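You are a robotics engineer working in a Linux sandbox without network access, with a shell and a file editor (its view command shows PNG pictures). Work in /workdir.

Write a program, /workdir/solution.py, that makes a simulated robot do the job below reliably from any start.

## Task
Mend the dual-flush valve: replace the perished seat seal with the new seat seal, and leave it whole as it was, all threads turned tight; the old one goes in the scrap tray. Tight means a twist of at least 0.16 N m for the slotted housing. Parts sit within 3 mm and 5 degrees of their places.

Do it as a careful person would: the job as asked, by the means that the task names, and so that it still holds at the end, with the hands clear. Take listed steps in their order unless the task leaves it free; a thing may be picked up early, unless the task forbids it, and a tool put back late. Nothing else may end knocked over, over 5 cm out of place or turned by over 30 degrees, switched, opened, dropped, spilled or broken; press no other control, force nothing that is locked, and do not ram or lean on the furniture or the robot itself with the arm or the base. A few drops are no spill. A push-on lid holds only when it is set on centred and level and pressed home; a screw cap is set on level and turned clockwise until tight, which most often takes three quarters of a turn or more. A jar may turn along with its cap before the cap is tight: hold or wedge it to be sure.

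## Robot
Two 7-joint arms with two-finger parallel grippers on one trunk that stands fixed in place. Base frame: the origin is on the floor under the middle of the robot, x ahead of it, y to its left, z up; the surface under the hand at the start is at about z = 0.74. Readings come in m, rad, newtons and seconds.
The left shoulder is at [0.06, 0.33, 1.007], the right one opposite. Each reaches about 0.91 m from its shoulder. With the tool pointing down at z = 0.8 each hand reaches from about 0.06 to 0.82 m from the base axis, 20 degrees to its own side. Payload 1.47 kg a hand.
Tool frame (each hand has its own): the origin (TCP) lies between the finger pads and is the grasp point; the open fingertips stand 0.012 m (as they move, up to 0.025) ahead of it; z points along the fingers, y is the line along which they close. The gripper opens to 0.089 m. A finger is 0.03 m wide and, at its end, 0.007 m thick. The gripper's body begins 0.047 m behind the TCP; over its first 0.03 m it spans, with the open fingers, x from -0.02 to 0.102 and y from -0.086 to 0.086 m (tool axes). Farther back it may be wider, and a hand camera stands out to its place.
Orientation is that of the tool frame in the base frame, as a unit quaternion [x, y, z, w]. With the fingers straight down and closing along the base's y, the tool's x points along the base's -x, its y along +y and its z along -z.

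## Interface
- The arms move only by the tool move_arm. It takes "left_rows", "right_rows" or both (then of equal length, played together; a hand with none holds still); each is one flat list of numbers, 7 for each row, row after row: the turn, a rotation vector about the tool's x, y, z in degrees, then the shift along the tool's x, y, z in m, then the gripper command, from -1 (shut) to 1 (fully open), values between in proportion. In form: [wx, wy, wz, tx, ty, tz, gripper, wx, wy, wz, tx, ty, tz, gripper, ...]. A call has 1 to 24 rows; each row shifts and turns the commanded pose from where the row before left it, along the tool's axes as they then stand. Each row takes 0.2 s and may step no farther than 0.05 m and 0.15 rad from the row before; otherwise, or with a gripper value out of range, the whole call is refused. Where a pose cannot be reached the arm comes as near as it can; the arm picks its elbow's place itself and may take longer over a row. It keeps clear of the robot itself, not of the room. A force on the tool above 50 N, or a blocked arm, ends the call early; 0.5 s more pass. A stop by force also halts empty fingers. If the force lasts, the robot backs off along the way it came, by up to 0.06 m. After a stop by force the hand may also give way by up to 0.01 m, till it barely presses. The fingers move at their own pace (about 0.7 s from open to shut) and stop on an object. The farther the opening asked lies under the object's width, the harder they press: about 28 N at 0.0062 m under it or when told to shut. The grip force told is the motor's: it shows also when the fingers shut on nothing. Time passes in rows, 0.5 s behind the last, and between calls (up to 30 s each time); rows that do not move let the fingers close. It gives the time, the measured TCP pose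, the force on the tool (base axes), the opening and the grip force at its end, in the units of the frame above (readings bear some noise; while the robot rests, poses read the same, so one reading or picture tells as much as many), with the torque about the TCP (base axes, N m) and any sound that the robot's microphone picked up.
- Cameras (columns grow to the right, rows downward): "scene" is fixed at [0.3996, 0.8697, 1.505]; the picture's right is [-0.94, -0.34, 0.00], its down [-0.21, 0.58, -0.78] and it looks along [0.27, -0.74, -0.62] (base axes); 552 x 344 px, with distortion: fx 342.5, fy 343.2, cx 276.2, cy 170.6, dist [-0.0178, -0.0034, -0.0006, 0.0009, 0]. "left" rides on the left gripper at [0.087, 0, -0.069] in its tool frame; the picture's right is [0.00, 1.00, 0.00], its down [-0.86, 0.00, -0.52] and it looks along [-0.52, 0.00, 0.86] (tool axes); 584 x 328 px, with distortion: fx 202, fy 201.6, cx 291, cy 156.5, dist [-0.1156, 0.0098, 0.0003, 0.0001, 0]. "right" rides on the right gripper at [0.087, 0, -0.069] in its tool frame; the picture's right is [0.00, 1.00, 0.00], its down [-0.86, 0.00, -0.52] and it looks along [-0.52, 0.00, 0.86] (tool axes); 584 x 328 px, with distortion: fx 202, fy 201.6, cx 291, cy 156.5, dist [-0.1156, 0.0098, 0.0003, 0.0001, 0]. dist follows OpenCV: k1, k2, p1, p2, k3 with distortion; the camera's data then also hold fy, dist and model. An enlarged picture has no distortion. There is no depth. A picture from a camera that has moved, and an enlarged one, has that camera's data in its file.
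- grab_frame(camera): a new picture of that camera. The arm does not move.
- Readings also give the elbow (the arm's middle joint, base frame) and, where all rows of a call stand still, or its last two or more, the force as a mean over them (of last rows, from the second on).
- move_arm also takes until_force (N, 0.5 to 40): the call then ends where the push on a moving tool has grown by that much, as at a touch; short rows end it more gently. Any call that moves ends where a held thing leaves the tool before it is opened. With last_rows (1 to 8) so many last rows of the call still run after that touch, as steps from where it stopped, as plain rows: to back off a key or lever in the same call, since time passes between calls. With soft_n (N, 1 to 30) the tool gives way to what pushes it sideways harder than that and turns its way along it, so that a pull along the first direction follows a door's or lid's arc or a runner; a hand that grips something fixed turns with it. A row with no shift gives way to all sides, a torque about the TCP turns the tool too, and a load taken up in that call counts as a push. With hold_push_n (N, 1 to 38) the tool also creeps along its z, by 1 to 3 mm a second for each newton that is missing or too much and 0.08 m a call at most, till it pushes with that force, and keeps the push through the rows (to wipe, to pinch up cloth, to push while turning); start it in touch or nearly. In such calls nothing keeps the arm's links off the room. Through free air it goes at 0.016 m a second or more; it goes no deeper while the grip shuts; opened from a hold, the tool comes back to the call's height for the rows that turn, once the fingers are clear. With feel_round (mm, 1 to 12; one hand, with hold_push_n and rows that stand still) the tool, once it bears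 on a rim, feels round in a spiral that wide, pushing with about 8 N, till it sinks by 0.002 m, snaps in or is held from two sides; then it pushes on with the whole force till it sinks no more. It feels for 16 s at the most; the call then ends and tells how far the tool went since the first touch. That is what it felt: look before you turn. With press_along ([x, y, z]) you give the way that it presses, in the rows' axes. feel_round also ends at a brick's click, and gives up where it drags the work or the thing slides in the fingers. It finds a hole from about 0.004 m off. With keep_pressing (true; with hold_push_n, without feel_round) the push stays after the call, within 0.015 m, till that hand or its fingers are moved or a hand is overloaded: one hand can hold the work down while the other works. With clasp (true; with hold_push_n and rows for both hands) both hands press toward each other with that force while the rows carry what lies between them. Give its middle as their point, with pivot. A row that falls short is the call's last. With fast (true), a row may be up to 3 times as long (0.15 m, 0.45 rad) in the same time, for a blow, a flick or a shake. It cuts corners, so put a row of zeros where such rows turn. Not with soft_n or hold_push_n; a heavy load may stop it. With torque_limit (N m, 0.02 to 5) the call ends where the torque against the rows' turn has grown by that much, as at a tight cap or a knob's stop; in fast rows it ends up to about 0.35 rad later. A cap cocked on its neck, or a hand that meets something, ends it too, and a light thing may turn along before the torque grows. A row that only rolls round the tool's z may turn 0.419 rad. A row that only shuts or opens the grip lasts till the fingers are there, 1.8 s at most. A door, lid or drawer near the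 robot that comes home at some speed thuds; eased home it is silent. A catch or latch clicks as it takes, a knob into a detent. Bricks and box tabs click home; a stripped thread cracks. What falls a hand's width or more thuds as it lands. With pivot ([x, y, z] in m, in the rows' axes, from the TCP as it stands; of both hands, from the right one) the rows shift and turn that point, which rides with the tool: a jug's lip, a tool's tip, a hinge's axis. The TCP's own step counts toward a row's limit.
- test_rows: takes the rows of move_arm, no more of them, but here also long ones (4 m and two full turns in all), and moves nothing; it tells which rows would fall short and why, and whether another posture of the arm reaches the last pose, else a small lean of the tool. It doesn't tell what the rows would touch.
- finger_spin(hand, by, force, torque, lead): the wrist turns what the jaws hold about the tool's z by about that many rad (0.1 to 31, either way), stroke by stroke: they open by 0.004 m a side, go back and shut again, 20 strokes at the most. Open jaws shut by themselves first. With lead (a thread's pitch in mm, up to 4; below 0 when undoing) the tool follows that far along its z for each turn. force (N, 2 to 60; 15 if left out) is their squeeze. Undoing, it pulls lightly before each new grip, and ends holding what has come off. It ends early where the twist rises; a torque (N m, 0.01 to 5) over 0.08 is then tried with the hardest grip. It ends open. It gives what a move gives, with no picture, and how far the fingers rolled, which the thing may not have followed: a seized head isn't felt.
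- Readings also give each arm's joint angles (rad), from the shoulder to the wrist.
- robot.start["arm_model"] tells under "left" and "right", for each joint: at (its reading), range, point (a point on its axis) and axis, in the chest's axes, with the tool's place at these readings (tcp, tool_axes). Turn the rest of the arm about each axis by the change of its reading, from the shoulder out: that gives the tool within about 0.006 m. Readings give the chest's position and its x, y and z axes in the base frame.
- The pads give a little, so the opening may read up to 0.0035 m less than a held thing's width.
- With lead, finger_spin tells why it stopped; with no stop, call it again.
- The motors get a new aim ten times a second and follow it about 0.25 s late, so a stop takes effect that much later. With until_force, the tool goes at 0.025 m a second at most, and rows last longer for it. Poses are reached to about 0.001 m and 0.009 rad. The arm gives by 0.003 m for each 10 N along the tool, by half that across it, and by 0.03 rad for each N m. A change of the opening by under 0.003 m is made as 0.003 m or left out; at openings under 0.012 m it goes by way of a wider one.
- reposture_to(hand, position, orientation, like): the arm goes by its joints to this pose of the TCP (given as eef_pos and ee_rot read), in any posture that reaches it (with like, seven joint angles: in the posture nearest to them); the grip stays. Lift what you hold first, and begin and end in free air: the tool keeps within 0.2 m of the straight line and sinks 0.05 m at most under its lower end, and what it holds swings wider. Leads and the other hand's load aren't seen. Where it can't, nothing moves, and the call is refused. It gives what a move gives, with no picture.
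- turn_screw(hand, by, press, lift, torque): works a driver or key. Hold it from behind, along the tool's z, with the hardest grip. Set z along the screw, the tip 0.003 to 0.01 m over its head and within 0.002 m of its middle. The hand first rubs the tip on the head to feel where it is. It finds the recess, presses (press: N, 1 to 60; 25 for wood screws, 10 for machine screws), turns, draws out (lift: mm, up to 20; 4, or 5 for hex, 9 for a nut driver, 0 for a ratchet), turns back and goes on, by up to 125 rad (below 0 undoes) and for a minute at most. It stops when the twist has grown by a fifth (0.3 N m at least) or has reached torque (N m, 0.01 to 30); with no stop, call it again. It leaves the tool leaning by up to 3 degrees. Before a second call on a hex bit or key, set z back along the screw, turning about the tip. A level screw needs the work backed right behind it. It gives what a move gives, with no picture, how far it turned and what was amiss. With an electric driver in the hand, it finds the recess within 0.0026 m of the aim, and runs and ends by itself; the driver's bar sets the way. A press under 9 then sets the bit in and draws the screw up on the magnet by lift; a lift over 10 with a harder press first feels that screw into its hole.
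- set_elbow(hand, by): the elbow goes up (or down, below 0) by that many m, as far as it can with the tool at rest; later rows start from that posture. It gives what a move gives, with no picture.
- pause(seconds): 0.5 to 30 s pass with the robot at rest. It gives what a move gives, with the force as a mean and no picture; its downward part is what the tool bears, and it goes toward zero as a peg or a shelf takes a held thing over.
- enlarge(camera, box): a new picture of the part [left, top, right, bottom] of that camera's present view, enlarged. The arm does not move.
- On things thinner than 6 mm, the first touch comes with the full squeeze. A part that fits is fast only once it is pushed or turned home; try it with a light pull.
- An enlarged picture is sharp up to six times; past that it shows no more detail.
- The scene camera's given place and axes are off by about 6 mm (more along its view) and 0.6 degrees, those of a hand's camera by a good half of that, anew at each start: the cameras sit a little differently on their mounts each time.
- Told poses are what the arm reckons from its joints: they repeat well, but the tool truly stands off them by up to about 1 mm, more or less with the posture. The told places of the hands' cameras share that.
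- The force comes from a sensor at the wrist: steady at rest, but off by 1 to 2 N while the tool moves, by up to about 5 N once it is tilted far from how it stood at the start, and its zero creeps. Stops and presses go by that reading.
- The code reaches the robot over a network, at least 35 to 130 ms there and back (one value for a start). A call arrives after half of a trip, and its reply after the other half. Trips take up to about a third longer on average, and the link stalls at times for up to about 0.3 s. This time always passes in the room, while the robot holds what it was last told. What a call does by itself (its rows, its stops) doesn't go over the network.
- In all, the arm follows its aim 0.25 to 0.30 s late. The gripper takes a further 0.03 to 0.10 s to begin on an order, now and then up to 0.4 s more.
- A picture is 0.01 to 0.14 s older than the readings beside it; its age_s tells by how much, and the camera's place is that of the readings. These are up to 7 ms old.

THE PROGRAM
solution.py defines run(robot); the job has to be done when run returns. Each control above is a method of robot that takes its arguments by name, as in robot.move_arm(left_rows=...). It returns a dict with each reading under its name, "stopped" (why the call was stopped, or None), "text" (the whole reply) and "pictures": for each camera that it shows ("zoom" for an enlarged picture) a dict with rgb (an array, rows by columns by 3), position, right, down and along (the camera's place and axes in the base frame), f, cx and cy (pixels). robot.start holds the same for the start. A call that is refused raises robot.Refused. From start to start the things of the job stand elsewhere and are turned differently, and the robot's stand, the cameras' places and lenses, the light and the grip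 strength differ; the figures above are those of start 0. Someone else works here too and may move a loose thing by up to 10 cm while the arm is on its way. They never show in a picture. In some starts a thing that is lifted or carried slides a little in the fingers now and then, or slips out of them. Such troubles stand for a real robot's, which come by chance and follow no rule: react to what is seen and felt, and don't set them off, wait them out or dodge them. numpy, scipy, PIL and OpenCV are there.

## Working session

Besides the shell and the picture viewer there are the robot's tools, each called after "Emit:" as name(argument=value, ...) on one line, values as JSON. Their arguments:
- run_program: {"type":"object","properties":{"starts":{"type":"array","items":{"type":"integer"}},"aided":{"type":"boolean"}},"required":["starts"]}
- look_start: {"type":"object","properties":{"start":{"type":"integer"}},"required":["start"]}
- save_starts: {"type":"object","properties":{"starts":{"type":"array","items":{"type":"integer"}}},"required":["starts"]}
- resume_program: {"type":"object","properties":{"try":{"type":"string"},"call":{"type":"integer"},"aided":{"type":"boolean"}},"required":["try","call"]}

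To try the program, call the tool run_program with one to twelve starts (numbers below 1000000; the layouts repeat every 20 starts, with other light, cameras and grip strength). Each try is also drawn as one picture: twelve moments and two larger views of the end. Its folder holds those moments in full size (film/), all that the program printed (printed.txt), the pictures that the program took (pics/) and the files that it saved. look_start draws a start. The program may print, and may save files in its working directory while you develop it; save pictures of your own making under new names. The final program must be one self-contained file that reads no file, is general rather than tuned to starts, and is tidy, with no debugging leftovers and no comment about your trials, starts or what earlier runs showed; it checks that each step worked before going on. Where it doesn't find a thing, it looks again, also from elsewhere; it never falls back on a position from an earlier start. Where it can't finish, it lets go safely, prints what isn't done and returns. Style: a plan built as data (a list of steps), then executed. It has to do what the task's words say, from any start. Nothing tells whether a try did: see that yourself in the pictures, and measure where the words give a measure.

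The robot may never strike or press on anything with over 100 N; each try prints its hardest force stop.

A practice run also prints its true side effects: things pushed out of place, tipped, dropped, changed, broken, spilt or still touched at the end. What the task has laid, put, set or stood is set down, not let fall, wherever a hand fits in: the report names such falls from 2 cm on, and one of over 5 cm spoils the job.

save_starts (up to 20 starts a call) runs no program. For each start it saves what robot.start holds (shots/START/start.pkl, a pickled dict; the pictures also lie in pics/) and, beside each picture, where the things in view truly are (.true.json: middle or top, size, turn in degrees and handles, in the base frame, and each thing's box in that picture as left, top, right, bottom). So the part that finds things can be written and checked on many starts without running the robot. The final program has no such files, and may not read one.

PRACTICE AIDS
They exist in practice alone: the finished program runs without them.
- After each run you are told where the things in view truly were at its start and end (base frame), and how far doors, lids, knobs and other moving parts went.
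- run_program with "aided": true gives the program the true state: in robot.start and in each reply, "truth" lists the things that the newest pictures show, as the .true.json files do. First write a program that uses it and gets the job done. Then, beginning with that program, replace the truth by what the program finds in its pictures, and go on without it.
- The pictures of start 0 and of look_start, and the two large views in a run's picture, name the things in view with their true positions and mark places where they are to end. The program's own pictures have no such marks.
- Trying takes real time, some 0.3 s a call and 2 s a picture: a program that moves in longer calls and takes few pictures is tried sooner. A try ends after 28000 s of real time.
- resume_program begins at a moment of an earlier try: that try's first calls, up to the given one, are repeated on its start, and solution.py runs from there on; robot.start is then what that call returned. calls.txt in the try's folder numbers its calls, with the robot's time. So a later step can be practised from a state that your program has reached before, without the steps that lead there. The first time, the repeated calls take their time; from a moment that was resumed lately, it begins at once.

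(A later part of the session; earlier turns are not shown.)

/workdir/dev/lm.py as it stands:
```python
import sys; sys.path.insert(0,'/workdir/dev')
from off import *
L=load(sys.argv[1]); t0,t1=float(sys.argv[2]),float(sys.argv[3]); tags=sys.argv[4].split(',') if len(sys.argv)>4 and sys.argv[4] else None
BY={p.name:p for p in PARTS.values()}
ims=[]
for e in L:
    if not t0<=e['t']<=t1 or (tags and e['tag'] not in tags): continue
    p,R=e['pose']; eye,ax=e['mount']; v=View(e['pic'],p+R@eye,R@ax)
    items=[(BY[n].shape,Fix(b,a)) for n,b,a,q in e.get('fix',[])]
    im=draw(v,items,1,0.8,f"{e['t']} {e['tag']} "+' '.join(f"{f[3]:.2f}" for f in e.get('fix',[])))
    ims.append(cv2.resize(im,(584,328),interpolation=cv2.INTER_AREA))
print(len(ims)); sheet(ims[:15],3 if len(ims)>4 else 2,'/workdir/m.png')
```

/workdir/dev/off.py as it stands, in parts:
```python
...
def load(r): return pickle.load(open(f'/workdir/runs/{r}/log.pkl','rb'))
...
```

```bash
cd /workdir; python3 dev/lm.py 055_start146 920 1000 2>&1 | tail -3; awk '/# fit the stop collar/,/# press on/' runs/055_start146/dev.txt | grep -v NONE | cut -c1-200 | tail -50
```

```text
7
  choose right pick at [-0.16  0.26] d 0.47 lean 0 swing -33 room 55.7 of 56.1 cost 0.05 spent 1
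Trouble while trying to fit the stop collar: the stop collar isn't where it seemed to be
  mouth g=0.78 q=0.80 shift [-1.7, 1.0, -0.0] err [-0.7, 0.4, 1.1]
  spot stop coll t=1302.2 q=0.87 tilt=0.0 err=[1.1, 0.3, -8.9] T=44 yaw=89.0
  exam stop coll t=1302.2 q=0.96 tilt=41.3 err=[0.7, -0.8, -0.2] T=44 yaw=89.0 ax=169
  COAX False t 1302.2
  choose right pick at [-0.16  0.26] d 0.46 lean 0 swing 43 room 59.1 of 71.4 cost 0.05 spent 2
  near stop coll t=1310.9 q=0.98 tilt=42.2 err=[1.7, 0.2, -1.3] T=44 yaw=89.0 ax=169
  closed gap 0.0372 [2.53, -0.8, -1.91, 2.19, -1.0, 0.93, -1.71]
  choose right lay at [-0.15  0.25] d 0.47 lean -42 swing 57 room 32.6 of 292.0 cost 0.032 spent 1
  spot stop coll t=1342.6 q=0.95 tilt=0.0 err=[4.6, 1.4, -9.9] T=48 yaw=79.0
  exam stop coll t=1342.6 q=0.96 tilt=42.0 err=[4.4, 0.1, -3.9] T=48 yaw=79.0 ax=-180
  choose right pick at [-0.16  0.26] d 0.47 lean 0 swing 32 room 47.6 of 61.8 cost 0.05 spent 1
  near stop coll t=1351.4 q=0.99 tilt=46.3 err=[2.0, -0.2, -0.8] T=48 yaw=79.0 ax=176
  closed gap 0.0377 [2.53, -0.78, -1.92, 2.19, -0.98, 0.92, -1.92]
  choose right lay at [-0.15  0.25] d 0.47 lean -46 swing 57 room 27.3 of 295.9 cost 0.032 spent 1
  spot stop coll t=1383.0 q=0.92 tilt=0.0 err=[7.4, 1.5, -9.9] T=45 yaw=67.0
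  exam stop coll t=1383.0 q=0.56 tilt=24.5 err=[1.1, 4.8, -4.9] T=45 yaw=67.0 ax=-116
  choose right pick at [-0.17  0.26] d 0.46 lean 42 swing 14 room 57.2 of 60.8 cost 0.059 spent 1
  near stop coll t=1392.1 q=0.64 tilt=90.0 err=[6.1, 2.1, 4.0] T=45 yaw=67.0 ax=29
Trouble while trying to fit the stop collar: the stop collar doesn't lie as it seemed to
  mouth g=0.77 q=0.69 shift [-1.6, 0.2, -0.0] err [-0.5, -0.3, 1.1]
  spot stop coll t=1405.5 q=0.97 tilt=0.0 err=[3.6, 0.7, -9.9] T=45 yaw=67.0
   ! t=1422.4 ['test_rows', 'right hand would fall short: row 1, 2 (row 1: joint 1 at its end (1 is at the shoulder); short by 0.045 m and 0.087 rad; another posture of the arm re']
   ! t=1427.8 ['reposture_to', '']
  COAX False t 1475.6
  choose right pick at [-0.16  0.26] d 0.47 lean 42 swing 36 room 56.4 of 65.4 cost 0.0 spent 2
Trouble while trying to fit the stop collar: the stop collar isn't where it seemed to be
  mouth g=0.76 q=0.83 shift [-0.2, 0.5, -0.0] err [0.8, -0.0, 1.1]
  spot stop coll t=1498.7 q=0.95 tilt=0.0 err=[4.9, 1.3, -9.9] T=45 yaw=67.0
  exam stop coll t=1498.7 q=0.97 tilt=40.2 err=[4.6, -0.2, -3.9] T=45 yaw=67.0 ax=180
  COAX False t 1498.7
  choose right pick at [-0.15  0.26] d 0.47 lean 0 swing 33 room 49.4 of 64.2 cost 0.05 spent 3
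  near stop coll t=1507.5 q=0.97 tilt=44.0 err=[2.3, 0.2, -0.7] T=45 yaw=67.0 ax=176
  closed gap 0.0377 [0.51, 0.3, 0.06, 2.26, -0.02, 0.59, -2.56]
  choose right lay at [-0.15  0.25] d 0.47 lean -44 swing 57 room 30.3 of 294.8 cost 0.032 spent 1
  spot stop coll t=1537.6 q=1.00 tilt=0.0 err=[0.3, 0.1, 1.1] T=0 yaw=31.0
  exam stop coll t=1537.6 q=0.95 tilt=0.0 err=[0.3, 0.2, 0.4] T=0 yaw=31.0
  choose right pick at [-0.17  0.26] d 0.46 lean 42 swing 16 room 60.5 of 75.5 cost 0.0 spent 1
  near stop coll t=1547.0 q=1.00 tilt=0.0 err=[0.6, -0.3, 0.7] T=0 yaw=31.0
  hand stop coll t=1555.1 q=0.81 tilt=1.2 err=[1.2, -0.4, 0.9] T=0 yaw=31.0
     slide [-0.2, 0.0, 0.1] gap 0.0377 gf 27.7
  hand stop coll t=1561.2 q=0.91 tilt=0.6 err=[0.8, -0.2, 0.7] T=1 yaw=-3.0
     slide [0.1, -0.0, 0.2] gap 0.0377 gf 27.3
  tubeseen g=0.93 q=0.95 shift [-0.1, 0.1, -0.5] err [0.9, -0.4, 0.6]
  entry stops 0 right True
  down 3.7 [-0.3 -0.7 -0.5] stops 0
  seat stop coll t=1575.5 q=0.91 tilt=2.6 err=[1.2, 0.4, 0.3] T=0 yaw=-3.0
     level -0.8
# press on the top cap t=1575.5 call=1069
```

View /workdir/m.png

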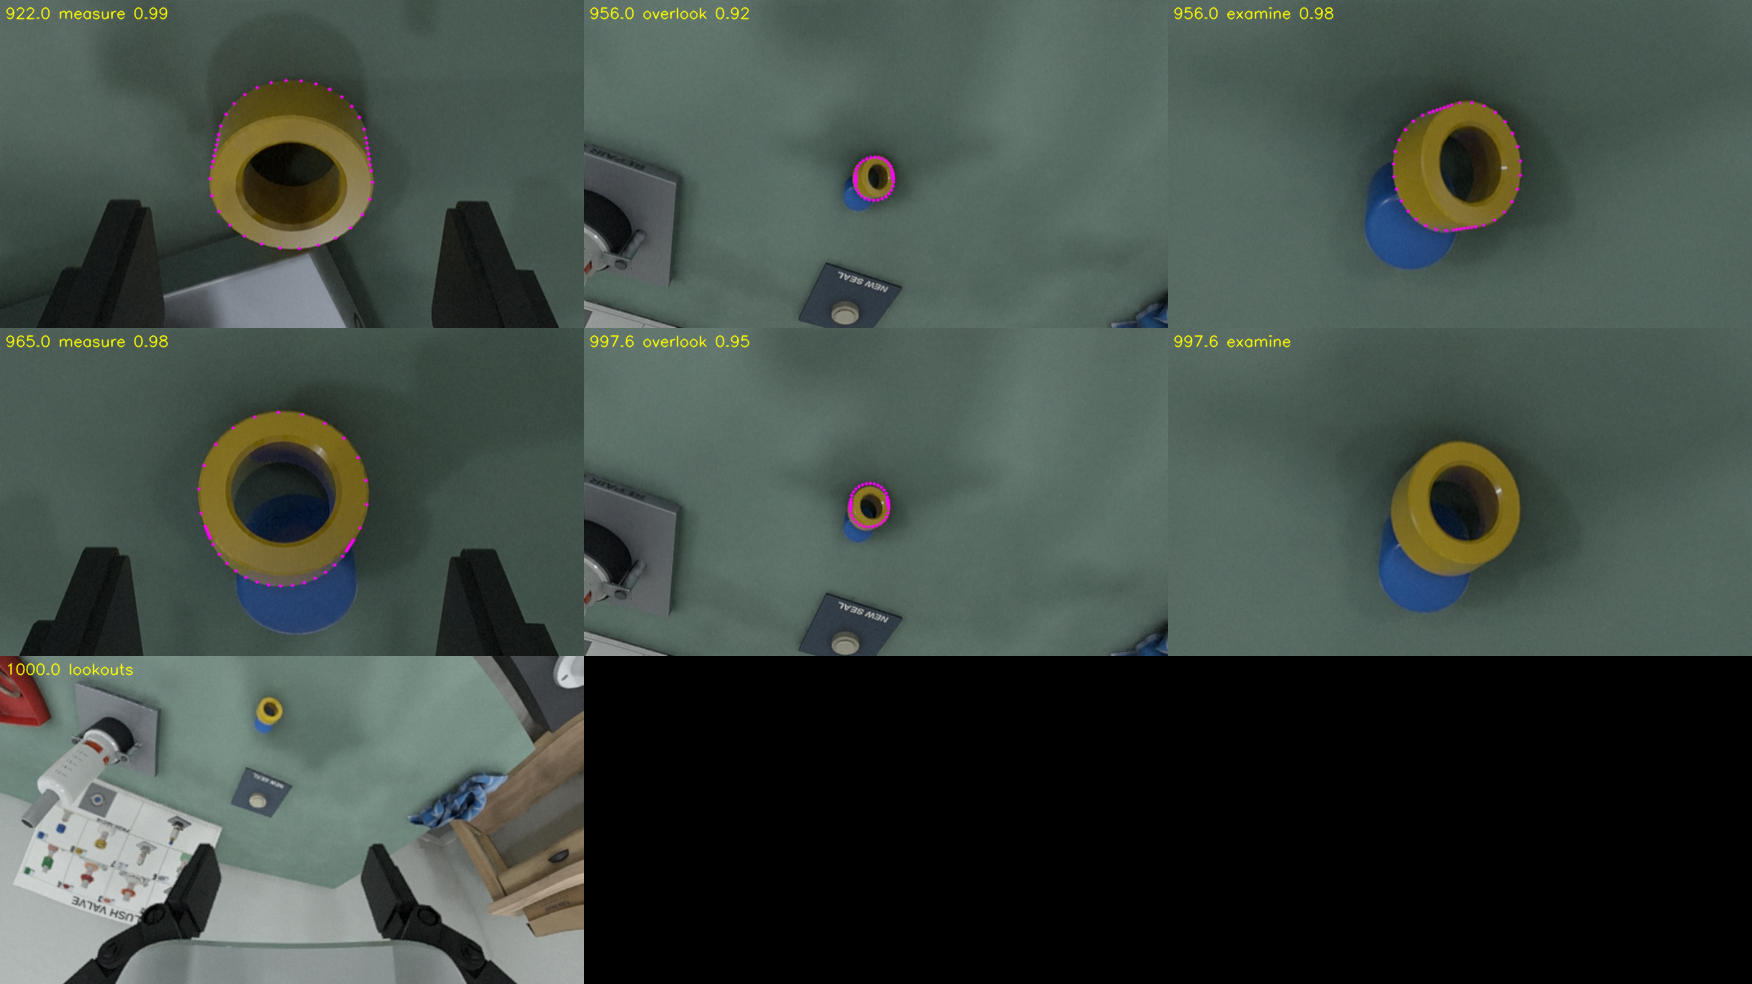

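```bash
cd /workdir; grep -n "top cap\|Trouble\|^#\|choose" runs/055_start146/dev.txt | cut -c1-190 | head -70; awk '/# press on/,/# take the hands/' runs/055_start146/dev.txt | cut -c1-200 | head -30
```

```text
1:# find the valve, the new seal and the scrap tray t=0 call=0
10:# take off the top cap t=22.1 call=19
12:  hand top cap t=34.2 q=0.84 tilt=0.3 err=[0.1, -0.6, 1.2] T=0 yaw=-90.0
14:  choose right lay at [-0.1   0.16] d 0.47 lean 42 swing 16 room 42.0 of 286.0 cost 0.023 spent 1
15:  near top cap t=51.9 q=1.00 tilt=0.0 err=[0.2, 0.1, 0.9] T=0 yaw=-71.0
16:# take off the stop collar t=51.9 call=39
19:  choose right lay at [-0.16  0.26] d 0.46 lean 42 swing 16 room 57.7 of 287.6 cost 0.032 spent 1
21:# unscrew the housing t=84.7 call=59
24:# take off the housing t=140.4 call=90
27:  choose right lay at [-0.18  0.44] d 0.56 lean 43 swing 16 room 92.7 of 267.9 cost 0.048 spent 1
29:# take off the ballast ring t=175.3 call=110
32:  choose right lay at [-0.18 -0.28] d 0.47 lean 42 swing 16 room 42.9 of 266.4 cost 0.048 spent 1
34:# take off the float t=210.6 call=130
40:  choose right lay at [-0.3  0.4] d 0.46 lean 42 swing 16 room 66.4 of 188.4 cost 0.051 spent 1
42:# take off the lift disc t=251.5 call=155
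45:  choose right lay at [-0.3  -0.37] d 0.46 lean 42 swing 16 room 51.1 of 189.1 cost 0.056 spent 1
47:# lay the perished seal in the scrap tray t=289.1 call=175
51:  choose right lay at [-0.03 -0.24] d 0.58 lean 32 swing 8 room 4.8 of 6.4 cost 0.0 spent 1
54:# see that the valve stands where it stood t=330.8 call=201
56:# fit the new seal t=333.9 call=204
59:  choose right pick at [0.04 0.31] d 0.66 lean 42 swing 16 room 59.8 of 170.1 cost 0.0 spent 1
65:Trouble while trying to fit the new seal: dropped on purpose
72:  choose right pick at [0.03 0.19] d 0.61 lean 22 swing -60 room 2.6 of 5.9 cost 0.05 spent 1
74:  choose right lay at [-0.12 -0.46] d 0.64 lean 22 swing 16 room 43.9 of 117.2 cost 0.093 spent 1
78:  choose right pick at [-0.12 -0.46] d 0.63 lean 42 swing 16 room 34.9 of 120.8 cost 0.0 spent 1
89:# fit the lift disc t=470.6 call=295
92:  choose right pick at [-0.3  -0.37] d 0.46 lean 42 swing 16 room 49.9 of 117.1 cost 0.0 spent 1
103:# fit the float t=520.8 call=326
106:  choose right pick at [-0.3  0.4] d 0.46 lean 42 swing 16 room 66.9 of 76.6 cost 0.0 spent 1
117:# fit the ballast ring t=572.5 call=358
120:  choose right pick at [-0.18 -0.27] d 0.46 lean 42 swing 16 room 47.8 of 81.6 cost 0.0 spent 1
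133:# fit the housing t=623.9 call=395
136:  choose right pick at [-0.18  0.44] d 0.56 lean 42 swing 16 room 91.1 of 139.1 cost 0.0 spent 1
142:Trouble while trying to fit the housing: dropped on purpose
148:  choose right pick at [-0.04  0.21] d 0.54 lean 22 swing 6 room 10.5 of 18.0 cost 0.122 spent 1
151:  choose right lay at [-0.19 -0.29] d 0.47 lean 22 swing 95 room 29.9 of 311.3 cost 0.05 spent 1
154:  choose right pick at [-0.25 -0.35] d 0.47 lean -48 swing 85 room 149.0 of 157.0 cost 0.05 spent 1
157:  choose right lay at [-0.17  0.44] d 0.57 lean 42 swing 16 room 82.9 of 278.1 cost 0.047 spent 1
160:  choose right pick at [-0.16  0.44] d 0.58 lean 42 swing 16 room 82.0 of 130.0 cost 0.0 spent 1
168:# screw the housing tight t=818.0 call=510
172:# fit the stop collar t=874.2 call=540
175:  choose right pick at [-0.17  0.26] d 0.46 lean 42 swing 16 room 58.0 of 73.4 cost 0.0 spent 1
181:Trouble while trying to fit the stop collar: dropped on purpose
186:  choose right pick at [0.08 0.1 ] d 0.64 lean 0 swing 120 room 11.6 of 11.6 cost 0.05 spent 1
188:  choose right lay at [-0.16  0.26] d 0.46 lean 0 swing 16 room 45.4 of 233.5 cost 0.032 spent 1
191:  choose right pick at [-0.17  0.26] d 0.46 lean 0 swing 52 room 59.5 of 80.4 cost 0.05 spent 1
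194:  choose right lay at [-0.15  0.25] d 0.47 lean -47 swing 57 room 27.3 of 295.7 cost 0.032 spent 1
216:  choose right pick at [-0.16  0.26] d 0.46 lean 42 swing 16 room 56.1 of 72.3 cost 0.0 spent 1
218:Trouble while trying to fit the stop collar: the stop collar isn't where it seemed to be
242:  choose right pick at [-0.16  0.26] d 0.46 lean 42 swing 36 room 56.7 of 69.7 cost 0.0 spent 2
244:Trouble while trying to fit the stop collar: the stop collar isn't where it seemed to be
249:  choose right pick at [-0.16  0.26] d 0.46 lean 0 swing 34 room 53.4 of 66.6 cost 0.05 spent 3
252:  choose right lay at [-0.15  0.25] d 0.47 lean -47 swing 57 room 27.3 of 295.4 cost 0.032 spent 1
255:  choose right pick at [-0.17  0.26] d 0.45 lean 42 swing 12 room 57.1 of 64.5 cost 0.058 spent 1
257:Trouble while trying to fit the stop collar: the stop collar isn't where it seemed to be
262:  choose right pick at [-0.16  0.26] d 0.46 lean 0 swing 33 room 49.9 of 63.8 cost 0.05 spent 2
265:  choose right lay at [-0.15  0.25] d 0.47 lean -45 swing 57 room 28.1 of 295.2 cost 0.032 spent 1
268:  choose right pick at [-0.16  0.26] d 0.47 lean 0 swing -33 room 55.7 of 56.1 cost 0.05 spent 1
270:Trouble while trying to fit the stop collar: the stop collar isn't where it seemed to be
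275:  choose right pick at [-0.16  0.26] d 0.46 lean 0 swing 43 room 59.1 of 71.4 cost 0.05 spent 2
278:  choose right lay at [-0.15  0.25] d 0.47 lean -42 swing 57 room 32.6 of 292.0 cost 0.032 spent 1
281:  choose right pick at [-0.16  0.26] d 0.47 lean 0 swing 32 room 47.6 of 61.8 cost 0.05 spent 1
284:  choose right lay at [-0.15  0.25] d 0.47 lean -46 swing 57 room 27.3 of 295.9 cost 0.032 spent 1
287:  choose right pick at [-0.17  0.26] d 0.46 lean 42 swing 14 room 57.2 of 60.8 cost 0.059 spent 1
289:Trouble while trying to fit the stop collar: the stop collar doesn't lie as it seemed to
315:  choose right pick at [-0.16  0.26] d 0.47 lean 42 swing 36 room 56.4 of 65.4 cost 0.0 spent 2
317:Trouble while trying to fit the stop collar: the stop collar isn't where it seemed to be
322:  choose right pick at [-0.15  0.26] d 0.47 lean 0 swing 33 room 49.4 of 64.2 cost 0.05 spent 3
325:  choose right lay at [-0.15  0.25] d 0.47 lean -44 swing 57 room 30.3 of 294.8 cost 0.032 spent 1
328:  choose right pick at [-0.17  0.26] d 0.46 lean 42 swing 16 room 60.5 of 75.5 cost 0.0 spent 1
# press on the top cap t=1575.5 call=1069
  spot top cap t=1579.1 q=1.00 tilt=180.0 err=[0.0, -1.4, 1.1] T=0 yaw=58.0
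  exam top cap t=1579.1 q=0.93 tilt=0.0 err=[1.4, -0.9, 0.7] T=0 yaw=58.0
  choose right pick at [-0.13  0.25] d 0.49 lean 42 swing 16 room 51.7 of 56.2 cost 0.0 spent 1
  near top cap t=1588.4 q=0.98 tilt=0.0 err=[-0.0, -0.8, 1.0] T=0 yaw=58.0
  hand top cap t=1595.9 q=0.72 tilt=2.3 err=[0.2, 0.1, 0.5] T=0 yaw=58.0
     slide [0.6, 0.0, -1.3] gap 0.0307 gf 27.8
   ! t=1603.1 ['heard: thud']
  DROP mode 2
Trouble while trying to press on the top cap: dropped on purpose
  LOSS top cap t 1605.9 hand at [-0.065  0.098  0.327] now (array([-0.077,  0.101,  0.015]), 90) True
  mouth g=0.73 q=0.82 shift [-0.3, 1.1, -0.0] err [0.8, 0.5, 1.1]
  spot top cap t=1612.7 q=0.88 tilt=180.0 err=[2.1, -1.5, -3.9] T=90 yaw=86.0
  exam top cap t=1612.7 q=0.75 tilt=90.0 err=[2.6, 0.5, 0.4] T=90 yaw=86.0 ax=2
  choose right pick at [-0.07  0.11] d 0.49 lean 42 swing 100 room 5.5 of 6.7 cost 0.152 spent 1
  near top cap t=1623.5 q=0.95 tilt=90.0 err=[-0.1, 0.8, 0.1] T=90 yaw=86.0 ax=-5
  closed gap 0.0221 [0.11, 0.65, 0.43, 1.87, -0.94, 1.29, -0.53]
  choose right lay at [-0.13  0.18] d 0.46 lean 20 swing 8 room 55.3 of 293.1 cost 0.022 spent 1
  spot top cap t=1654.2 q=1.00 tilt=90.0 err=[0.4, -0.6, 0.6] T=90 yaw=-166.0 ax=-80
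  exam top cap t=1656.9 q=0.78 tilt=90.0 err=[1.4, 1.2, -0.2] T=90 yaw=-166.0 ax=104
  choose right pick at [-0.12  0.2 ] d 0.47 lean 22 swing 99 room 38.3 of 63.8 cost 0.05 spent 1
  near top cap t=1666.1 q=1.00 tilt=90.0 err=[1.5, -0.1, 0.0] T=90 yaw=-166.0 ax=104
  closed gap 0.0307 [0.0, 0.47, 0.57, 2.11, -0.8, 0.93, -0.7]
  choose right lay at [-0.13  0.2 ] d 0.46 lean -68 swing -88 room 21.5 of 298.5 cost 0.022 spent 1
   ! t=1705.2 ['reposture_to', '']
  spot top cap t=1706.5 q=1.00 tilt=0.0 err=[-0.4, 1.1, 1.1] T=0 yaw=-3.0
  exam top cap t=1706.5 q=0.93 tilt=0.0 err=[-0.1, -0.1, 0.5] T=0 yaw=-3.0
  choose right pick at [-0.13  0.18] d 0.46 lean 42 swing 16 room 68.6 of 70.6 cost 0.0 spent 1
  near top cap t=1715.6 q=1.00 tilt=0.0 err=[-0.1, 0.2, 0.8] T=0 yaw=-3.0
  hand top cap t=1722.9 q=0.72 tilt=1.6 err=[0.8, -0.1, 0.1] T=1 yaw=-3.0
```

```bash
cd /workdir; cat > /tmp/c.py <<'EOF'
import pickle,glob,sys,numpy as np
C=pickle.load(open('runs/055_start146/calls.pkl','rb'))
for n,st,k,r in C:
    if 't' in r and (935<r['t']<952 or 975<r['t']<995 or 1515<r['t']<1535) and n=='move_arm':
        print(round(r['t'],1),k,np.round(r['right_eef_pos'],4),r['right_contact_force'],r['right_finger_gap'],(r.get('stopped') or '')[:30])
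# triple feel count
for d in sorted(glob.glob('runs/04[3-9]_*')+glob.glob('runs/05*')):
    try: C=pickle.load(open(d+'/calls.pkl','rb'))
    except Exception: continue
    run=0
    for n,st,k,r in C:
        if n=='move_arm' and k.get('until_force')==2.5 and 'screw' not in st: 
            run+=1
            if run==3: print(d,st,r['t'])
        else: run=0
EOF
timeout 300 python3 /tmp/c.py
```

```text
936.9 {} [ 0.4508 -0.0806  1.0473] [0.3, -0.2, -0.4] 0.0377 
938.5 {} [ 0.4513 -0.0806  0.9192] [-0.5, -0.5, 0.4] 0.0377 
944.0 {'until_force': 8} [ 0.4506 -0.0812  0.7986] [-0.4, -0.3, -0.1] 0.0377 
945.5 {'until_force': 8} [ 0.4512 -0.0808  0.7877] [-0.4, 0.2, 0.9] 0.0377 stopped in row 3 (right hand):
946.4 {'until_force': 8} [ 0.4513 -0.0808  0.7875] [-1.9, 0.3, 5.8] 0.0377 
947.4 {'until_force': 2.5} [ 0.4512 -0.0809  0.7876] [-0.7, -0.2, 1.2] 0.0377 stopped in row 2 (right hand):
948.5 {'until_force': 2.5} [ 0.4512 -0.081   0.7876] [-0.5, 0.0, 0.4] 0.0377 stopped in row 2 (right hand):
949.6 {'until_force': 2.5} [ 0.4511 -0.0811  0.7876] [-0.1, -0.2, -0.1] 0.0377 stopped in row 2 (right hand):
950.7 {} [ 0.451  -0.0811  0.7876] [-0.2, -0.2, -0.3] 0.0552 
976.5 {} [ 0.4635 -0.0865  1.0485] [-0.7, -0.1, 0.1] 0.0377 
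978.2 {} [ 0.4637 -0.0872  0.9187] [-0.6, -0.4, 0.4] 0.0377 
983.7 {'until_force': 8} [ 0.463  -0.0871  0.8022] [-0.2, -0.2, 0.0] 0.0377 
985.3 {'until_force': 8} [ 0.4637 -0.0869  0.7908] [0.0, -0.4, 1.0] 0.0377 stopped in row 3 (right hand):
986.1 {'until_force': 8} [ 0.4632 -0.087   0.7907] [-0.9, -2.1, 7.8] 0.0377 
987.3 {'until_force': 2.5} [ 0.4629 -0.0869  0.7903] [-0.4, -0.5, 0.1] 0.0377 stopped in row 3 (right hand):
988.5 {'until_force': 2.5} [ 0.463  -0.0871  0.7902] [-0.3, -0.5, 0.8] 0.0377 stopped in row 3 (right hand):
989.5 {'until_force': 2.5} [ 0.463  -0.0869  0.7902] [-0.5, -0.4, 0.8] 0.0377 stopped in row 2 (right hand):
990.6 {} [ 0.463  -0.0869  0.7901] [-0.5, -0.5, 0.2] 0.0552 
992.9 {'until_force': 6} [ 0.4632 -0.0874  0.8304] [-0.1, -0.2, 0.1] 0.0552 
994.6 {} [ 0.4626 -0.0873  1.0456] [0.0, -0.5, -0.6] 0.0888 
1516.9 {} [ 0.4528 -0.0804  1.0489] [-0.5, -1.0, -0.3] 0.0377 
1519.1 {} [ 0.4626 -0.0875  1.0475] [-0.2, -0.9, -0.4] 0.0377 
1520.8 {} [ 0.4618 -0.086   0.9168] [-0.1, -1.0, 0.1] 0.0377 
1526.2 {'until_force': 8} [ 0.4616 -0.0858  0.7996] [0.0, -1.4, -0.4] 0.0377 
1527.3 {'until_force': 8} [ 0.4613 -0.0859  0.7897] [-0.2, -1.0, 0.2] 0.0377 
1529.6 {'until_force': 2.5} [ 0.4616 -0.0857  0.7748] [0.1, -1.0, -0.3] 0.0377 stopped in row 8 (right hand):
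1530.6 {} [ 0.4617 -0.0856  0.7748] [0.2, -1.2, -0.1] 0.0552 
1532.9 {'until_force': 6} [ 0.4614 -0.0859  0.8147] [-0.2, -1.1, -0.2] 0.0557 
1534.6 {} [ 0.4615 -0.0857  1.0456] [-0.6, -0.7, -0.5] 0.0888 
runs/044_start100 fit the float 623.3
runs/044_start100 fit the ballast ring 1436.8
runs/044_start95 fit the housing 971.6
runs/044_start96 take off the housing 298.5
runs/044_start96 fit the housing 1028.9
runs/048_start107 fit the new seal 435.5
runs/048_start111 take off the top cap 84.6
runs/048_start111 fit the new seal 589.9
runs/050_start113 trial 12 1935.0
runs/051_start112 trial 6 818.3
runs/052_start119 take off the housing 261.6
runs/052_start129 take off the float 327.8
runs/053_start133 down 8 2567.5
runs/054_start137 take off the float 232.6
runs/054_start140 take off the housing 170.8
runs/055_start146 fit the stop collar 949.6
runs/055_start146 fit the stop collar 989.5
runs/055_start146 fit the stop collar 1210.4
runs/055_start146 fit the stop collar 1271.8
runs/055_start146 fit the stop collar 1334.6
runs/055_start146 fit the stop collar 1374.9
runs/055_start149 fit the housing 733.4
```

```bash
cd /workdir; grep -n "tray\|Trouble\|^#\|choose\|LOSS\|COAX" runs/055_start151/dev.txt | cut -c1-190 | sed -n 8,70p; echo; awk '/# take off the housing/,/# take off the ballast/' runs/055_start147/dev.txt | cut -c1-200 | head -50
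```

```text
25:  choose left pick at [-0.06 -0.06] d 0.6 lean 42 swing 72 room 15.2 of 16.3 cost 0.0 spent 2
29:  choose left lay at [-0.16 -0.14] d 0.56 lean 43 swing 16 room 32.4 of 273.1 cost 0.024 spent 1
31:# unscrew the housing t=110.0 call=86
34:# take off the housing t=163.7 call=117
39:Trouble while trying to take off the housing: dropped on purpose
40:  LOSS slotted housing t 186.6 hand at [-0.18  -0.189  0.278] now (array([-0.276, -0.635,  0.028]), 90) True
47:  choose right pick at [-0.27 -0.75] d 0.46 lean 22 swing 145 room 366.7 of 454.6 cost 0.05 spent 2
50:  choose right lay at [-0.15  0.07] d 0.61 lean -68 swing 104 room 14.7 of 220.8 cost 0.146 spent 1
54:  choose left pick at [-0.16  0.08] d 0.43 lean 42 swing 16 room 55.0 of 59.0 cost 0.0 spent 1
58:  choose left lay at [-0.28 -0.3 ] d 0.63 lean 43 swing 16 room 111.6 of 266.2 cost 0.041 spent 1
60:# take off the ballast ring t=308.2 call=205
63:  choose left lay at [-0.32 -0.18] d 0.5 lean 42 swing 16 room 69.2 of 141.8 cost 0.037 spent 1
65:# take off the float t=341.7 call=225
70:Trouble while trying to take off the float: dropped on purpose
71:  LOSS half-flush float t 365.9 hand at [-0.092  0.363  0.278] now (array([-0.068,  0.305,  0.019]), 0) True
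75:  choose left pick at [-0.07  0.3 ] d 0.48 lean 42 swing 8 room 2.2 of 2.4 cost 0.0 spent 2
79:  choose left lay at [-0.1  0.4] d 0.46 lean 42 swing 16 room 41.9 of 140.9 cost 0.041 spent 1
81:# take off the lift disc t=413.4 call=273
86:Trouble while trying to take off the lift disc: dropped on purpose
87:  LOSS lift disc t 439.3 hand at [-0.119 -0.18   0.275] now (array([-0.068, -0.105,  0.007]), 0) True
91:  choose left pick at [-0.07 -0.11] d 0.61 lean 42 swing 91 room 2.5 of 5.0 cost 0.0 spent 2
95:  choose left lay at [-0.16 -0.24] d 0.64 lean 42 swing 8 room 11.2 of 74.3 cost 0.082 spent 1
97:# lay the perished seal in the scrap tray t=485.6 call=321
100:  tray ([3.6, 0.9], -1)
101:  choose right lay at [ 0.01 -0.26] d 0.58 lean 32 swing 16 room 6.4 of 6.4 cost 0.0 spent 1
102:  tray ([2.6, -3.1], -1)
103:  intray perished  t=536.2 q=1.00 tilt=0.0 err=[0.1, 1.1, 0.7] T=0 yaw=-109.0
104:# see that the valve stands where it stood t=536.2 call=353
106:# fit the new seal t=539.8 call=356
109:  choose left pick at [0.01 0.25] d 0.56 lean 42 swing 16 room 69.6 of 121.1 cost 0.0 spent 1
111:Trouble while trying to fit the new seal: the new seat seal has left the fingers
112:  LOSS new seat seal t 561.2 hand at [0.015 0.25  0.064] now (array([0.015, 0.251, 0.063]), 1) True
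117:Trouble while getting clear: dropped on purpose
118:  LOSS new seat seal t 572.8 hand at [-0.192 -0.013  0.279] now (array([-0.135,  0.015,  0.003]), 0) True
122:  choose left pick at [-0.14  0.02] d 0.48 lean 42 swing 36 room 12.3 of 22.5 cost 0.0 spent 2
133:# fit the lift disc t=626.8 call=421
136:  choose left pick at [-0.16 -0.24] d 0.64 lean 42 swing 8 room 13.8 of 42.4 cost 0.0 spent 1
138:Trouble while trying to fit the lift disc: the lift disc isn't where it seemed to be
142:  COAX False t 650.8
143:  choose left pick at [-0.17 -0.28] d 0.67 lean 42 swing -15 room 0.1 of 34.5 cost 0.0 spent 2
149:Trouble while trying to fit the lift disc: dropped on purpose
150:  LOSS lift disc t 676.7 hand at [-0.112 -0.195  0.277] now (array([-0.088, -0.159,  0.007]), 180) True
155:  choose left pick at [-0.1  -0.16] d 0.62 lean 42 swing 27 room 20.6 of 28.8 cost 0.106 spent 1
159:  choose left lay at [-0.27 -0.17] d 0.52 lean -68 swing -102 room 6.3 of 94.3 cost 0.097 spent 1
163:  choose left pick at [-0.27 -0.16] d 0.52 lean 42 swing 59 room 22.5 of 31.6 cost 0.0 spent 1
174:# fit the float t=794.5 call=535
177:  choose left pick at [-0.1  0.4] d 0.47 lean 42 swing 16 room 40.7 of 81.2 cost 0.0 spent 1
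188:# fit the ballast ring t=842.2 call=567
191:  choose left pick at [-0.32 -0.18] d 0.5 lean 42 swing 16 room 68.3 of 78.2 cost 0.0 spent 1
202:# fit the housing t=887.5 call=598
205:  choose left pick at [-0.28 -0.3 ] d 0.63 lean 42 swing 16 room 110.2 of 163.7 cost 0.0 spent 1
208:Trouble while trying to fit the housing: a pose was out of reach
212:  COAX False t 914.7
213:  choose left pick at [-0.28 -0.3 ] d 0.63 lean 42 swing 36 room 118.0 of 162.4 cost 0.0 spent 2
219:Trouble while trying to fit the housing: dropped on purpose
220:  LOSS slotted housing t 943.4 hand at [-0.128 -0.137  0.279] now (array([-0.039, -0.167,  0.028]), 90) True
224:  choose left pick at [-0.08 -0.17] d 0.64 lean 32 swing 32 room 16.9 of 17.1 cost 0.13 spent 1
227:  choose left lay at [-0.11  0.4 ] d 0.46 lean 32 swing 95 room 35.2 of 303.1 cost 0.046 spent 1
230:  choose left pick at [-0.14  0.48] d 0.46 lean -48 swing 86 room 169.1 of 169.1 cost 0.05 spent 1
233:  choose left lay at [-0.31 -0.27] d 0.59 lean 42 swing 16 room 112.1 of 271.5 cost 0.041 spent 1
236:  choose left pick at [-0.3  -0.28] d 0.6 lean 42 swing 16 room 109.7 of 158.6 cost 0.0 spent 1
244:# screw the housing tight t=1097.8 call=726
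248:# fit the stop collar t=1154.1 call=756

# take off the housing t=134.9 call=89
  hand slotted h t=149.9 q=0.81 tilt=0.3 err=[-0.0, -0.9, 0.9] T=0 yaw=-76.0
     slide [-1.3, 0.1, 0.1] gap 0.0576 gf 19.9
   ! t=153.9 ['heard: thud']
  DROP mode 1
Trouble while trying to take off the housing: dropped on purpose
  LOSS slotted housing t 156.5 hand at [-0.152 -0.216  0.279] now (array([ 0.036, -0.195,  0.029]), 90) True
  mouth g=0.85 q=0.83 shift [0.3, 0.2, 0.0] err [1.1, -0.5, 0.4]
  spot slotted h t=164.2 NONE true=([0.647, -0.136, 0.769], 90) seen=True
  spot slotted h t=166.0 q=0.87 tilt=90.0 err=[-3.6, -6.4, 1.0] T=90 yaw=118.0 ax=-160
  exam slotted h t=177.6 q=1.00 tilt=90.0 err=[2.5, 0.8, -1.5] T=90 yaw=118.0 ax=29
Trouble while trying to take off the housing: the hand can't get at the place of the slotted housing
  mouth g=0.83 q=0.84 shift [0.1, 0.2, 0.0] err [1.0, -0.4, 0.4]
  spot slotted h t=195.5 q=0.78 tilt=90.0 err=[-3.7, 3.4, 1.0] T=90 yaw=118.0 ax=-160
  exam slotted h t=195.5 q=0.88 tilt=90.0 err=[0.9, 2.4, -0.4] T=90 yaw=118.0 ax=29
  choose right pick at [ 0.04 -0.19] d 0.62 lean 30 swing 16 room 22.7 of 26.2 cost 0.0 spent 2
  COAX True t 213.3
  spot slotted h t=217.0 q=0.78 tilt=90.0 err=[-5.5, 2.9, 1.0] T=90 yaw=119.0 ax=-160
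  exam slotted h t=217.0 q=0.92 tilt=90.0 err=[0.7, 2.3, -0.6] T=90 yaw=119.0 ax=29
Trouble while trying to take off the housing: the hand can't get at the place of the slotted housing
  mouth g=0.85 q=0.85 shift [-0.0, 0.1, 0.0] err [0.8, -0.6, 0.4]
  spot slotted h t=237.2 q=0.90 tilt=90.0 err=[1.9, -0.8, 1.0] T=90 yaw=119.0 ax=20
  exam slotted h t=242.4 q=1.00 tilt=90.0 err=[1.9, -0.9, -1.8] T=90 yaw=119.0 ax=29
  choose left pick at [ 0.03 -0.19] d 0.74 lean 42 swing 8 room 22.4 of 26.1 cost 0.0 spent 3
  COAX True t 257.6
  spot slotted h t=261.5 q=0.89 tilt=90.0 err=[1.4, -1.0, 1.0] T=90 yaw=119.0 ax=20
  exam slotted h t=266.6 q=1.00 tilt=90.0 err=[2.3, -1.1, -1.6] T=90 yaw=119.0 ax=29
   ! t=267.7 ['test_rows', 'left hand would fall short: row 1, 2, 3 (row 1: joint 7 at its end (1 is at the shoulder); short by 0.033 m and 0.471 rad; another posture of the arm ']
   ! t=274.3 ['reposture_to', '']
  choose left pick at [-0.01 -0.21] d 0.72 lean -48 swing -125 room -5.3 of 0.4 cost 0.13 spent 4
  near slotted h t=282.4 q=0.97 tilt=90.0 err=[1.2, 0.4, -0.5] T=90 yaw=119.0 ax=29
Trouble while trying to take off the housing: something is in the hand's way
   ! t=301.4 ['reposture_to', '']
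  mouth g=0.87 q=0.84 shift [0.2, -0.0, 0.0] err [1.0, -0.7, 0.4]
  spot slotted h t=306.6 q=0.91 tilt=90.0 err=[1.1, -1.0, 1.0] T=90 yaw=119.0 ax=20
  exam slotted h t=311.8 q=1.00 tilt=90.0 err=[2.3, -0.4, -1.4] T=90 yaw=119.0 ax=29
  choose left pick at [ 0.03 -0.19] d 0.74 lean 42 swing 26 room 27.0 of 31.6 cost 0.0 spent 5
  COAX True t 326.6
  spot slotted h t=332.1 q=0.90 tilt=90.0 err=[1.5, -0.9, 1.0] T=90 yaw=119.0 ax=20
  exam slotted h t=337.4 q=0.98 tilt=90.0 err=[1.9, 1.0, -1.2] T=90 yaw=119.0 ax=29
  choose left pick at [-0.01 -0.2 ] d 0.72 lean 42 swing 54 room -1.2 of 6.5 cost 0.13 spent 6
  near slotted h t=347.0 q=0.81 tilt=90.0 err=[0.2, 0.1, 0.6] T=90 yaw=119.0 ax=28
  closed gap 0.0588 [1.0, 0.92, -0.22, 1.39, -0.82, 0.68, -1.39]
   ! t=357.7 ['test_rows', 'left hand would fall short: row 2 (row 2: the arm would meet the other arm; short by 0.131 m and 0.0 rad; no clear posture reaches the last pose from ']
   ! t=357.7 ['test_rows', 'left hand would fall short: row 2 (row 2: the arm would meet the other arm; short by 0.102 m and 0.0 rad; no clear posture reaches the last pose from ']
  choose left lay at [-0.1   0.42] d 0.47 lean 42 swing 95 room 15.7 of 296.8 cost 0.054 spent 3
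  spot slotted h t=383.3 q=1.00 tilt=90.0 err=[0.4, -1.3, 1.0] T=90 yaw=-154.0 ax=120
  exam slotted h t=388.6 q=0.99 tilt=90.0 err=[1.2, -0.6, -1.6] T=90 yaw=-154.0 ax=116
  choose left pick at [-0.14  0.51] d 0.47 lean -48 swing 86 room 145.8 of 153.8 cost 0.05 spent 1
  near slotted h t=398.8 q=0.94 tilt=90.0 err=[0.3, 0.0, 0.2] T=90 yaw=-154.0 ax=116
```

```bash
cd /workdir; sed -n 106,121p runs/055_start151/dev.txt | cut -c1-220; cat > /tmp/c.py <<'EOF'
import pickle,glob,sys,numpy as np
C=pickle.load(open('runs/055_start151/calls.pkl','rb'))
for n,st,k,r in C:
    if 't' in r and (552<r['t']<570) and 'left_eef_pos' in r:
        print(round(r['t'],1),n,k if n!='enlarge' else '',np.round(r['left_eef_pos'],4),r['left_finger_gap'],r['left_gripper_force'],(r.get('stopped') or '')[:30])
EOF
python3 /tmp/c.py; for r in runs/04[5-9]_* runs/05[0-5]_*; do [ -f $r/dev.txt ] && grep -A1 "hand new seat" $r/dev.txt | grep slide | sed "s/.*gap/gap/" | tr '\n' ' ' | sed "s|^|$r |"; echo; done | grep gap | cut -c1-150 | tail -70
```

```text
# fit the new seal t=539.8 call=356
  spot new seat  t=542.2 q=1.00 tilt=0.0 err=[-0.9, 1.1, 0.7] T=0 yaw=-71.0
  exam new seat  t=542.2 q=0.91 tilt=0.0 err=[-0.1, 0.8, 0.6] T=0 yaw=-71.0
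  choose left pick at [0.01 0.25] d 0.56 lean 42 swing 16 room 69.6 of 121.1 cost 0.0 spent 1
  near new seat  t=551.8 q=1.00 tilt=0.0 err=[0.7, -0.4, 0.5] T=0 yaw=-71.0
Trouble while trying to fit the new seal: the new seat seal has left the fingers
  LOSS new seat seal t 561.2 hand at [0.015 0.25  0.064] now (array([0.015, 0.251, 0.063]), 1) True
  hand new seat  t=566.6 q=0.78 tilt=1.8 err=[-0.1, 0.8, 0.3] T=1 yaw=-69.0
     slide [-0.1, 0.1, -4.7] gap 0.0361 gf 5.5
   ! t=570.1 ['heard: thud']
  DROP mode 2
Trouble while getting clear: dropped on purpose
  LOSS new seat seal t 572.8 hand at [-0.192 -0.013  0.279] now (array([-0.135,  0.015,  0.003]), 0) True
  mouth g=0.89 q=0.81 shift [0.4, -0.2, 0.0] err [1.0, 0.2, 0.7]
  spot new seat  t=581.4 q=1.00 tilt=0.0 err=[-0.5, 0.9, 0.7] T=0 yaw=-85.0
  exam new seat  t=581.4 q=0.81 tilt=0.0 err=[-0.5, 1.1, 0.4] T=0 yaw=-85.0
552.8 move_arm {'until_force': 6} [0.6208 0.3094 0.8145] 0.0655 0.0 
554.8 move_arm {'until_force': 4} [0.6219 0.3098 0.7834] 0.0655 0.1 
556.0 move_arm {'until_force': 3} [0.6219 0.3098 0.7777] 0.0655 0.1 
557.0 move_arm {} [0.6219 0.3098 0.7777] 0.0476 27.7 
558.4 move_arm {} [0.6221 0.3095 0.8261] 0.0353 0.1 
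561.2 pause {'seconds': 2} [0.622  0.3096 0.827 ] 0.0361 5.3 
563.4 pause {'seconds': 1.5} [0.622  0.3096 0.827 ] 0.0361 5.5 
565.0 move_arm {'until_force': 15} [0.6219 0.3094 0.8468] 0.0361 5.1 
566.6 move_arm {} [0.6225 0.3106 1.0454] 0.0361 5.5 
568.9 move_arm {} [0.4841 0.1362 1.046 ] 0.0361 5.4 
runs/045_start12 gap 0.0363 gf 4.9 gap 0.0357 gf 6.1 
runs/045_start13 gap 0.0361 gf 5.4 gap 0.0361 gf 5.2 
runs/045_start15 gap 0.0365 gf 5.4 gap 0.0365 gf 5.8 
runs/045_start16 gap 0.0352 gf 6.1 gap 0.0352 gf 5.9 
runs/045_start17 gap 0.0367 gf 4.9 gap 0.0367 gf 5.0 
runs/045_start18 gap 0.0364 gf 5.2 gap 0.0356 gf 5.7 
runs/045_start92 gap 0.0364 gf 5.2 gap 0.036 gf 5.5 
runs/045_start93 gap 0.036 gf 4.9 gap 0.036 gf 5.3 
runs/045_start95 gap 0.0357 gf 5.4 gap 0.0357 gf 5.4 
runs/045_start96 gap 0.0365 gf 5.6 gap 0.0365 gf 5.4 
runs/045_start97 gap 0.0368 gf 4.7 gap 0.0368 gf 4.7 
runs/045_start99 gap 0.0364 gf 4.6 gap 0.0364 gf 5.2 
runs/046_start100 gap 0.0368 gf 5.5 gap 0.0364 gf 5.3 
runs/046_start11 gap 0.0369 gf 4.4 gap 0.0369 gf 5.3 
runs/046_start13 gap 0.0361 gf 4.8 gap 0.0361 gf 5.0 
runs/046_start18 gap 0.0364 gf 5.7 gap 0.0356 gf 6.3 
runs/046_start31 gap 0.0352 gf 6.4 gap 0.0352 gf 6.1 
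runs/046_start33 gap 0.036 gf 5.6 gap 0.036 gf 5.2 
runs/046_start38 gap 0.0364 gf 5.7 gap 0.0364 gf 5.9 
runs/046_start53 gap 0.036 gf 4.9 gap 0.036 gf 5.0 
runs/046_start67 gap 0.0364 gf 4.9 gap 0.036 gf 4.9 
runs/046_start7 gap 0.0367 gf 5.0 gap 0.0363 gf 4.3 
runs/046_start73 gap 0.0365 gf 4.6 gap 0.036 gf 5.2 
runs/046_start97 gap 0.0358 gf 4.8 gap 0.0365 gf 4.8 
runs/048_start107 gap 0.0365 gf 5.6 gap 0.0365 gf 5.1 
runs/048_start110 gap 0.0364 gf 4.8 gap 0.0364 gf 5.0 
runs/048_start111 gap 0.036 gf 4.8 gap 0.0403 gf 16.3 gap 0.0399 gf 16.4 gap 0.0367 gf 5.3 gap 0.0367 gf 4.9 
runs/048_start112 gap 0.036 gf 4.9 gap 0.036 gf 5.2 
runs/048_start113 gap 0.0359 gf 5.1 gap 0.0359 gf 4.7 
runs/050_start113 gap 0.0363 gf 4.6 gap 0.0363 gf 5.2 gap 0.0363 gf 4.8 gap 0.0363 gf 4.4 gap 0.0363 gf 5.5 gap 0.0363 gf 5.3 gap 0.0363 gf 5.6 gap 0.
runs/051_start112 gap 0.036 gf 5.5 gap 0.0364 gf 5.9 gap 0.0364 gf 6.2 gap 0.036 gf 5.0 gap 0.0364 gf 5.3 gap 0.036 gf 6.1 gap 0.036 gf 6.0 gap 0.0364
runs/052_start120 gap 0.0364 gf 5.8 gap 0.0364 gf 4.8 
runs/052_start121 gap 0.0365 gf 5.4 gap 0.0365 gf 5.2 
runs/052_start124 gap 0.0355 gf 6.2 gap 0.0355 gf 5.5 
runs/052_start125 gap 0.036 gf 6.5 gap 0.036 gf 6.4 
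runs/052_start126 gap 0.0364 gf 5.2 gap 0.036 gf 5.8 gap 0.036 gf 5.0 
runs/052_start128 gap 0.0364 gf 4.8 gap 0.036 gf 5.3 gap 0.036 gf 5.1 
runs/052_start129 gap 0.0368 gf 5.2 gap 0.0365 gf 5.0 
runs/055_start143 gap 0.0364 gf 5.6 gap 0.0364 gf 5.5 
runs/055_start144 gap 0.0361 gf 5.3 gap 0.0357 gf 5.3 gap 0.0357 gf 5.3 
runs/055_start145 gap 0.0364 gf 5.0 gap 0.0364 gf 4.9 gap 0.0364 gf 5.4 
runs/055_start146 gap 0.036 gf 4.8 gap 0.0355 gf 6.2 gap 0.0355 gf 6.0 
runs/055_start147 gap 0.0364 gf 5.7 gap 0.0364 gf 5.3 
runs/055_start148 gap 0.036 gf 5.3 gap 0.036 gf 5.6 
runs/055_start149 gap 0.0367 gf 5.9 gap 0.0359 gf 5.6 gap 0.0359 gf 5.9 
runs/055_start150 gap 0.0365 gf 5.9 gap 0.0365 gf 5.4 
runs/055_start151 gap 0.0361 gf 5.5 gap 0.0361 gf 5.9 gap 0.0361 gf 5.3 
runs/055_start152 gap 0.0363 gf 5.0 gap 0.0359 gf 4.7 
runs/055_start153 gap 0.0364 gf 5.3 gap 0.0364 gf 4.9 
```

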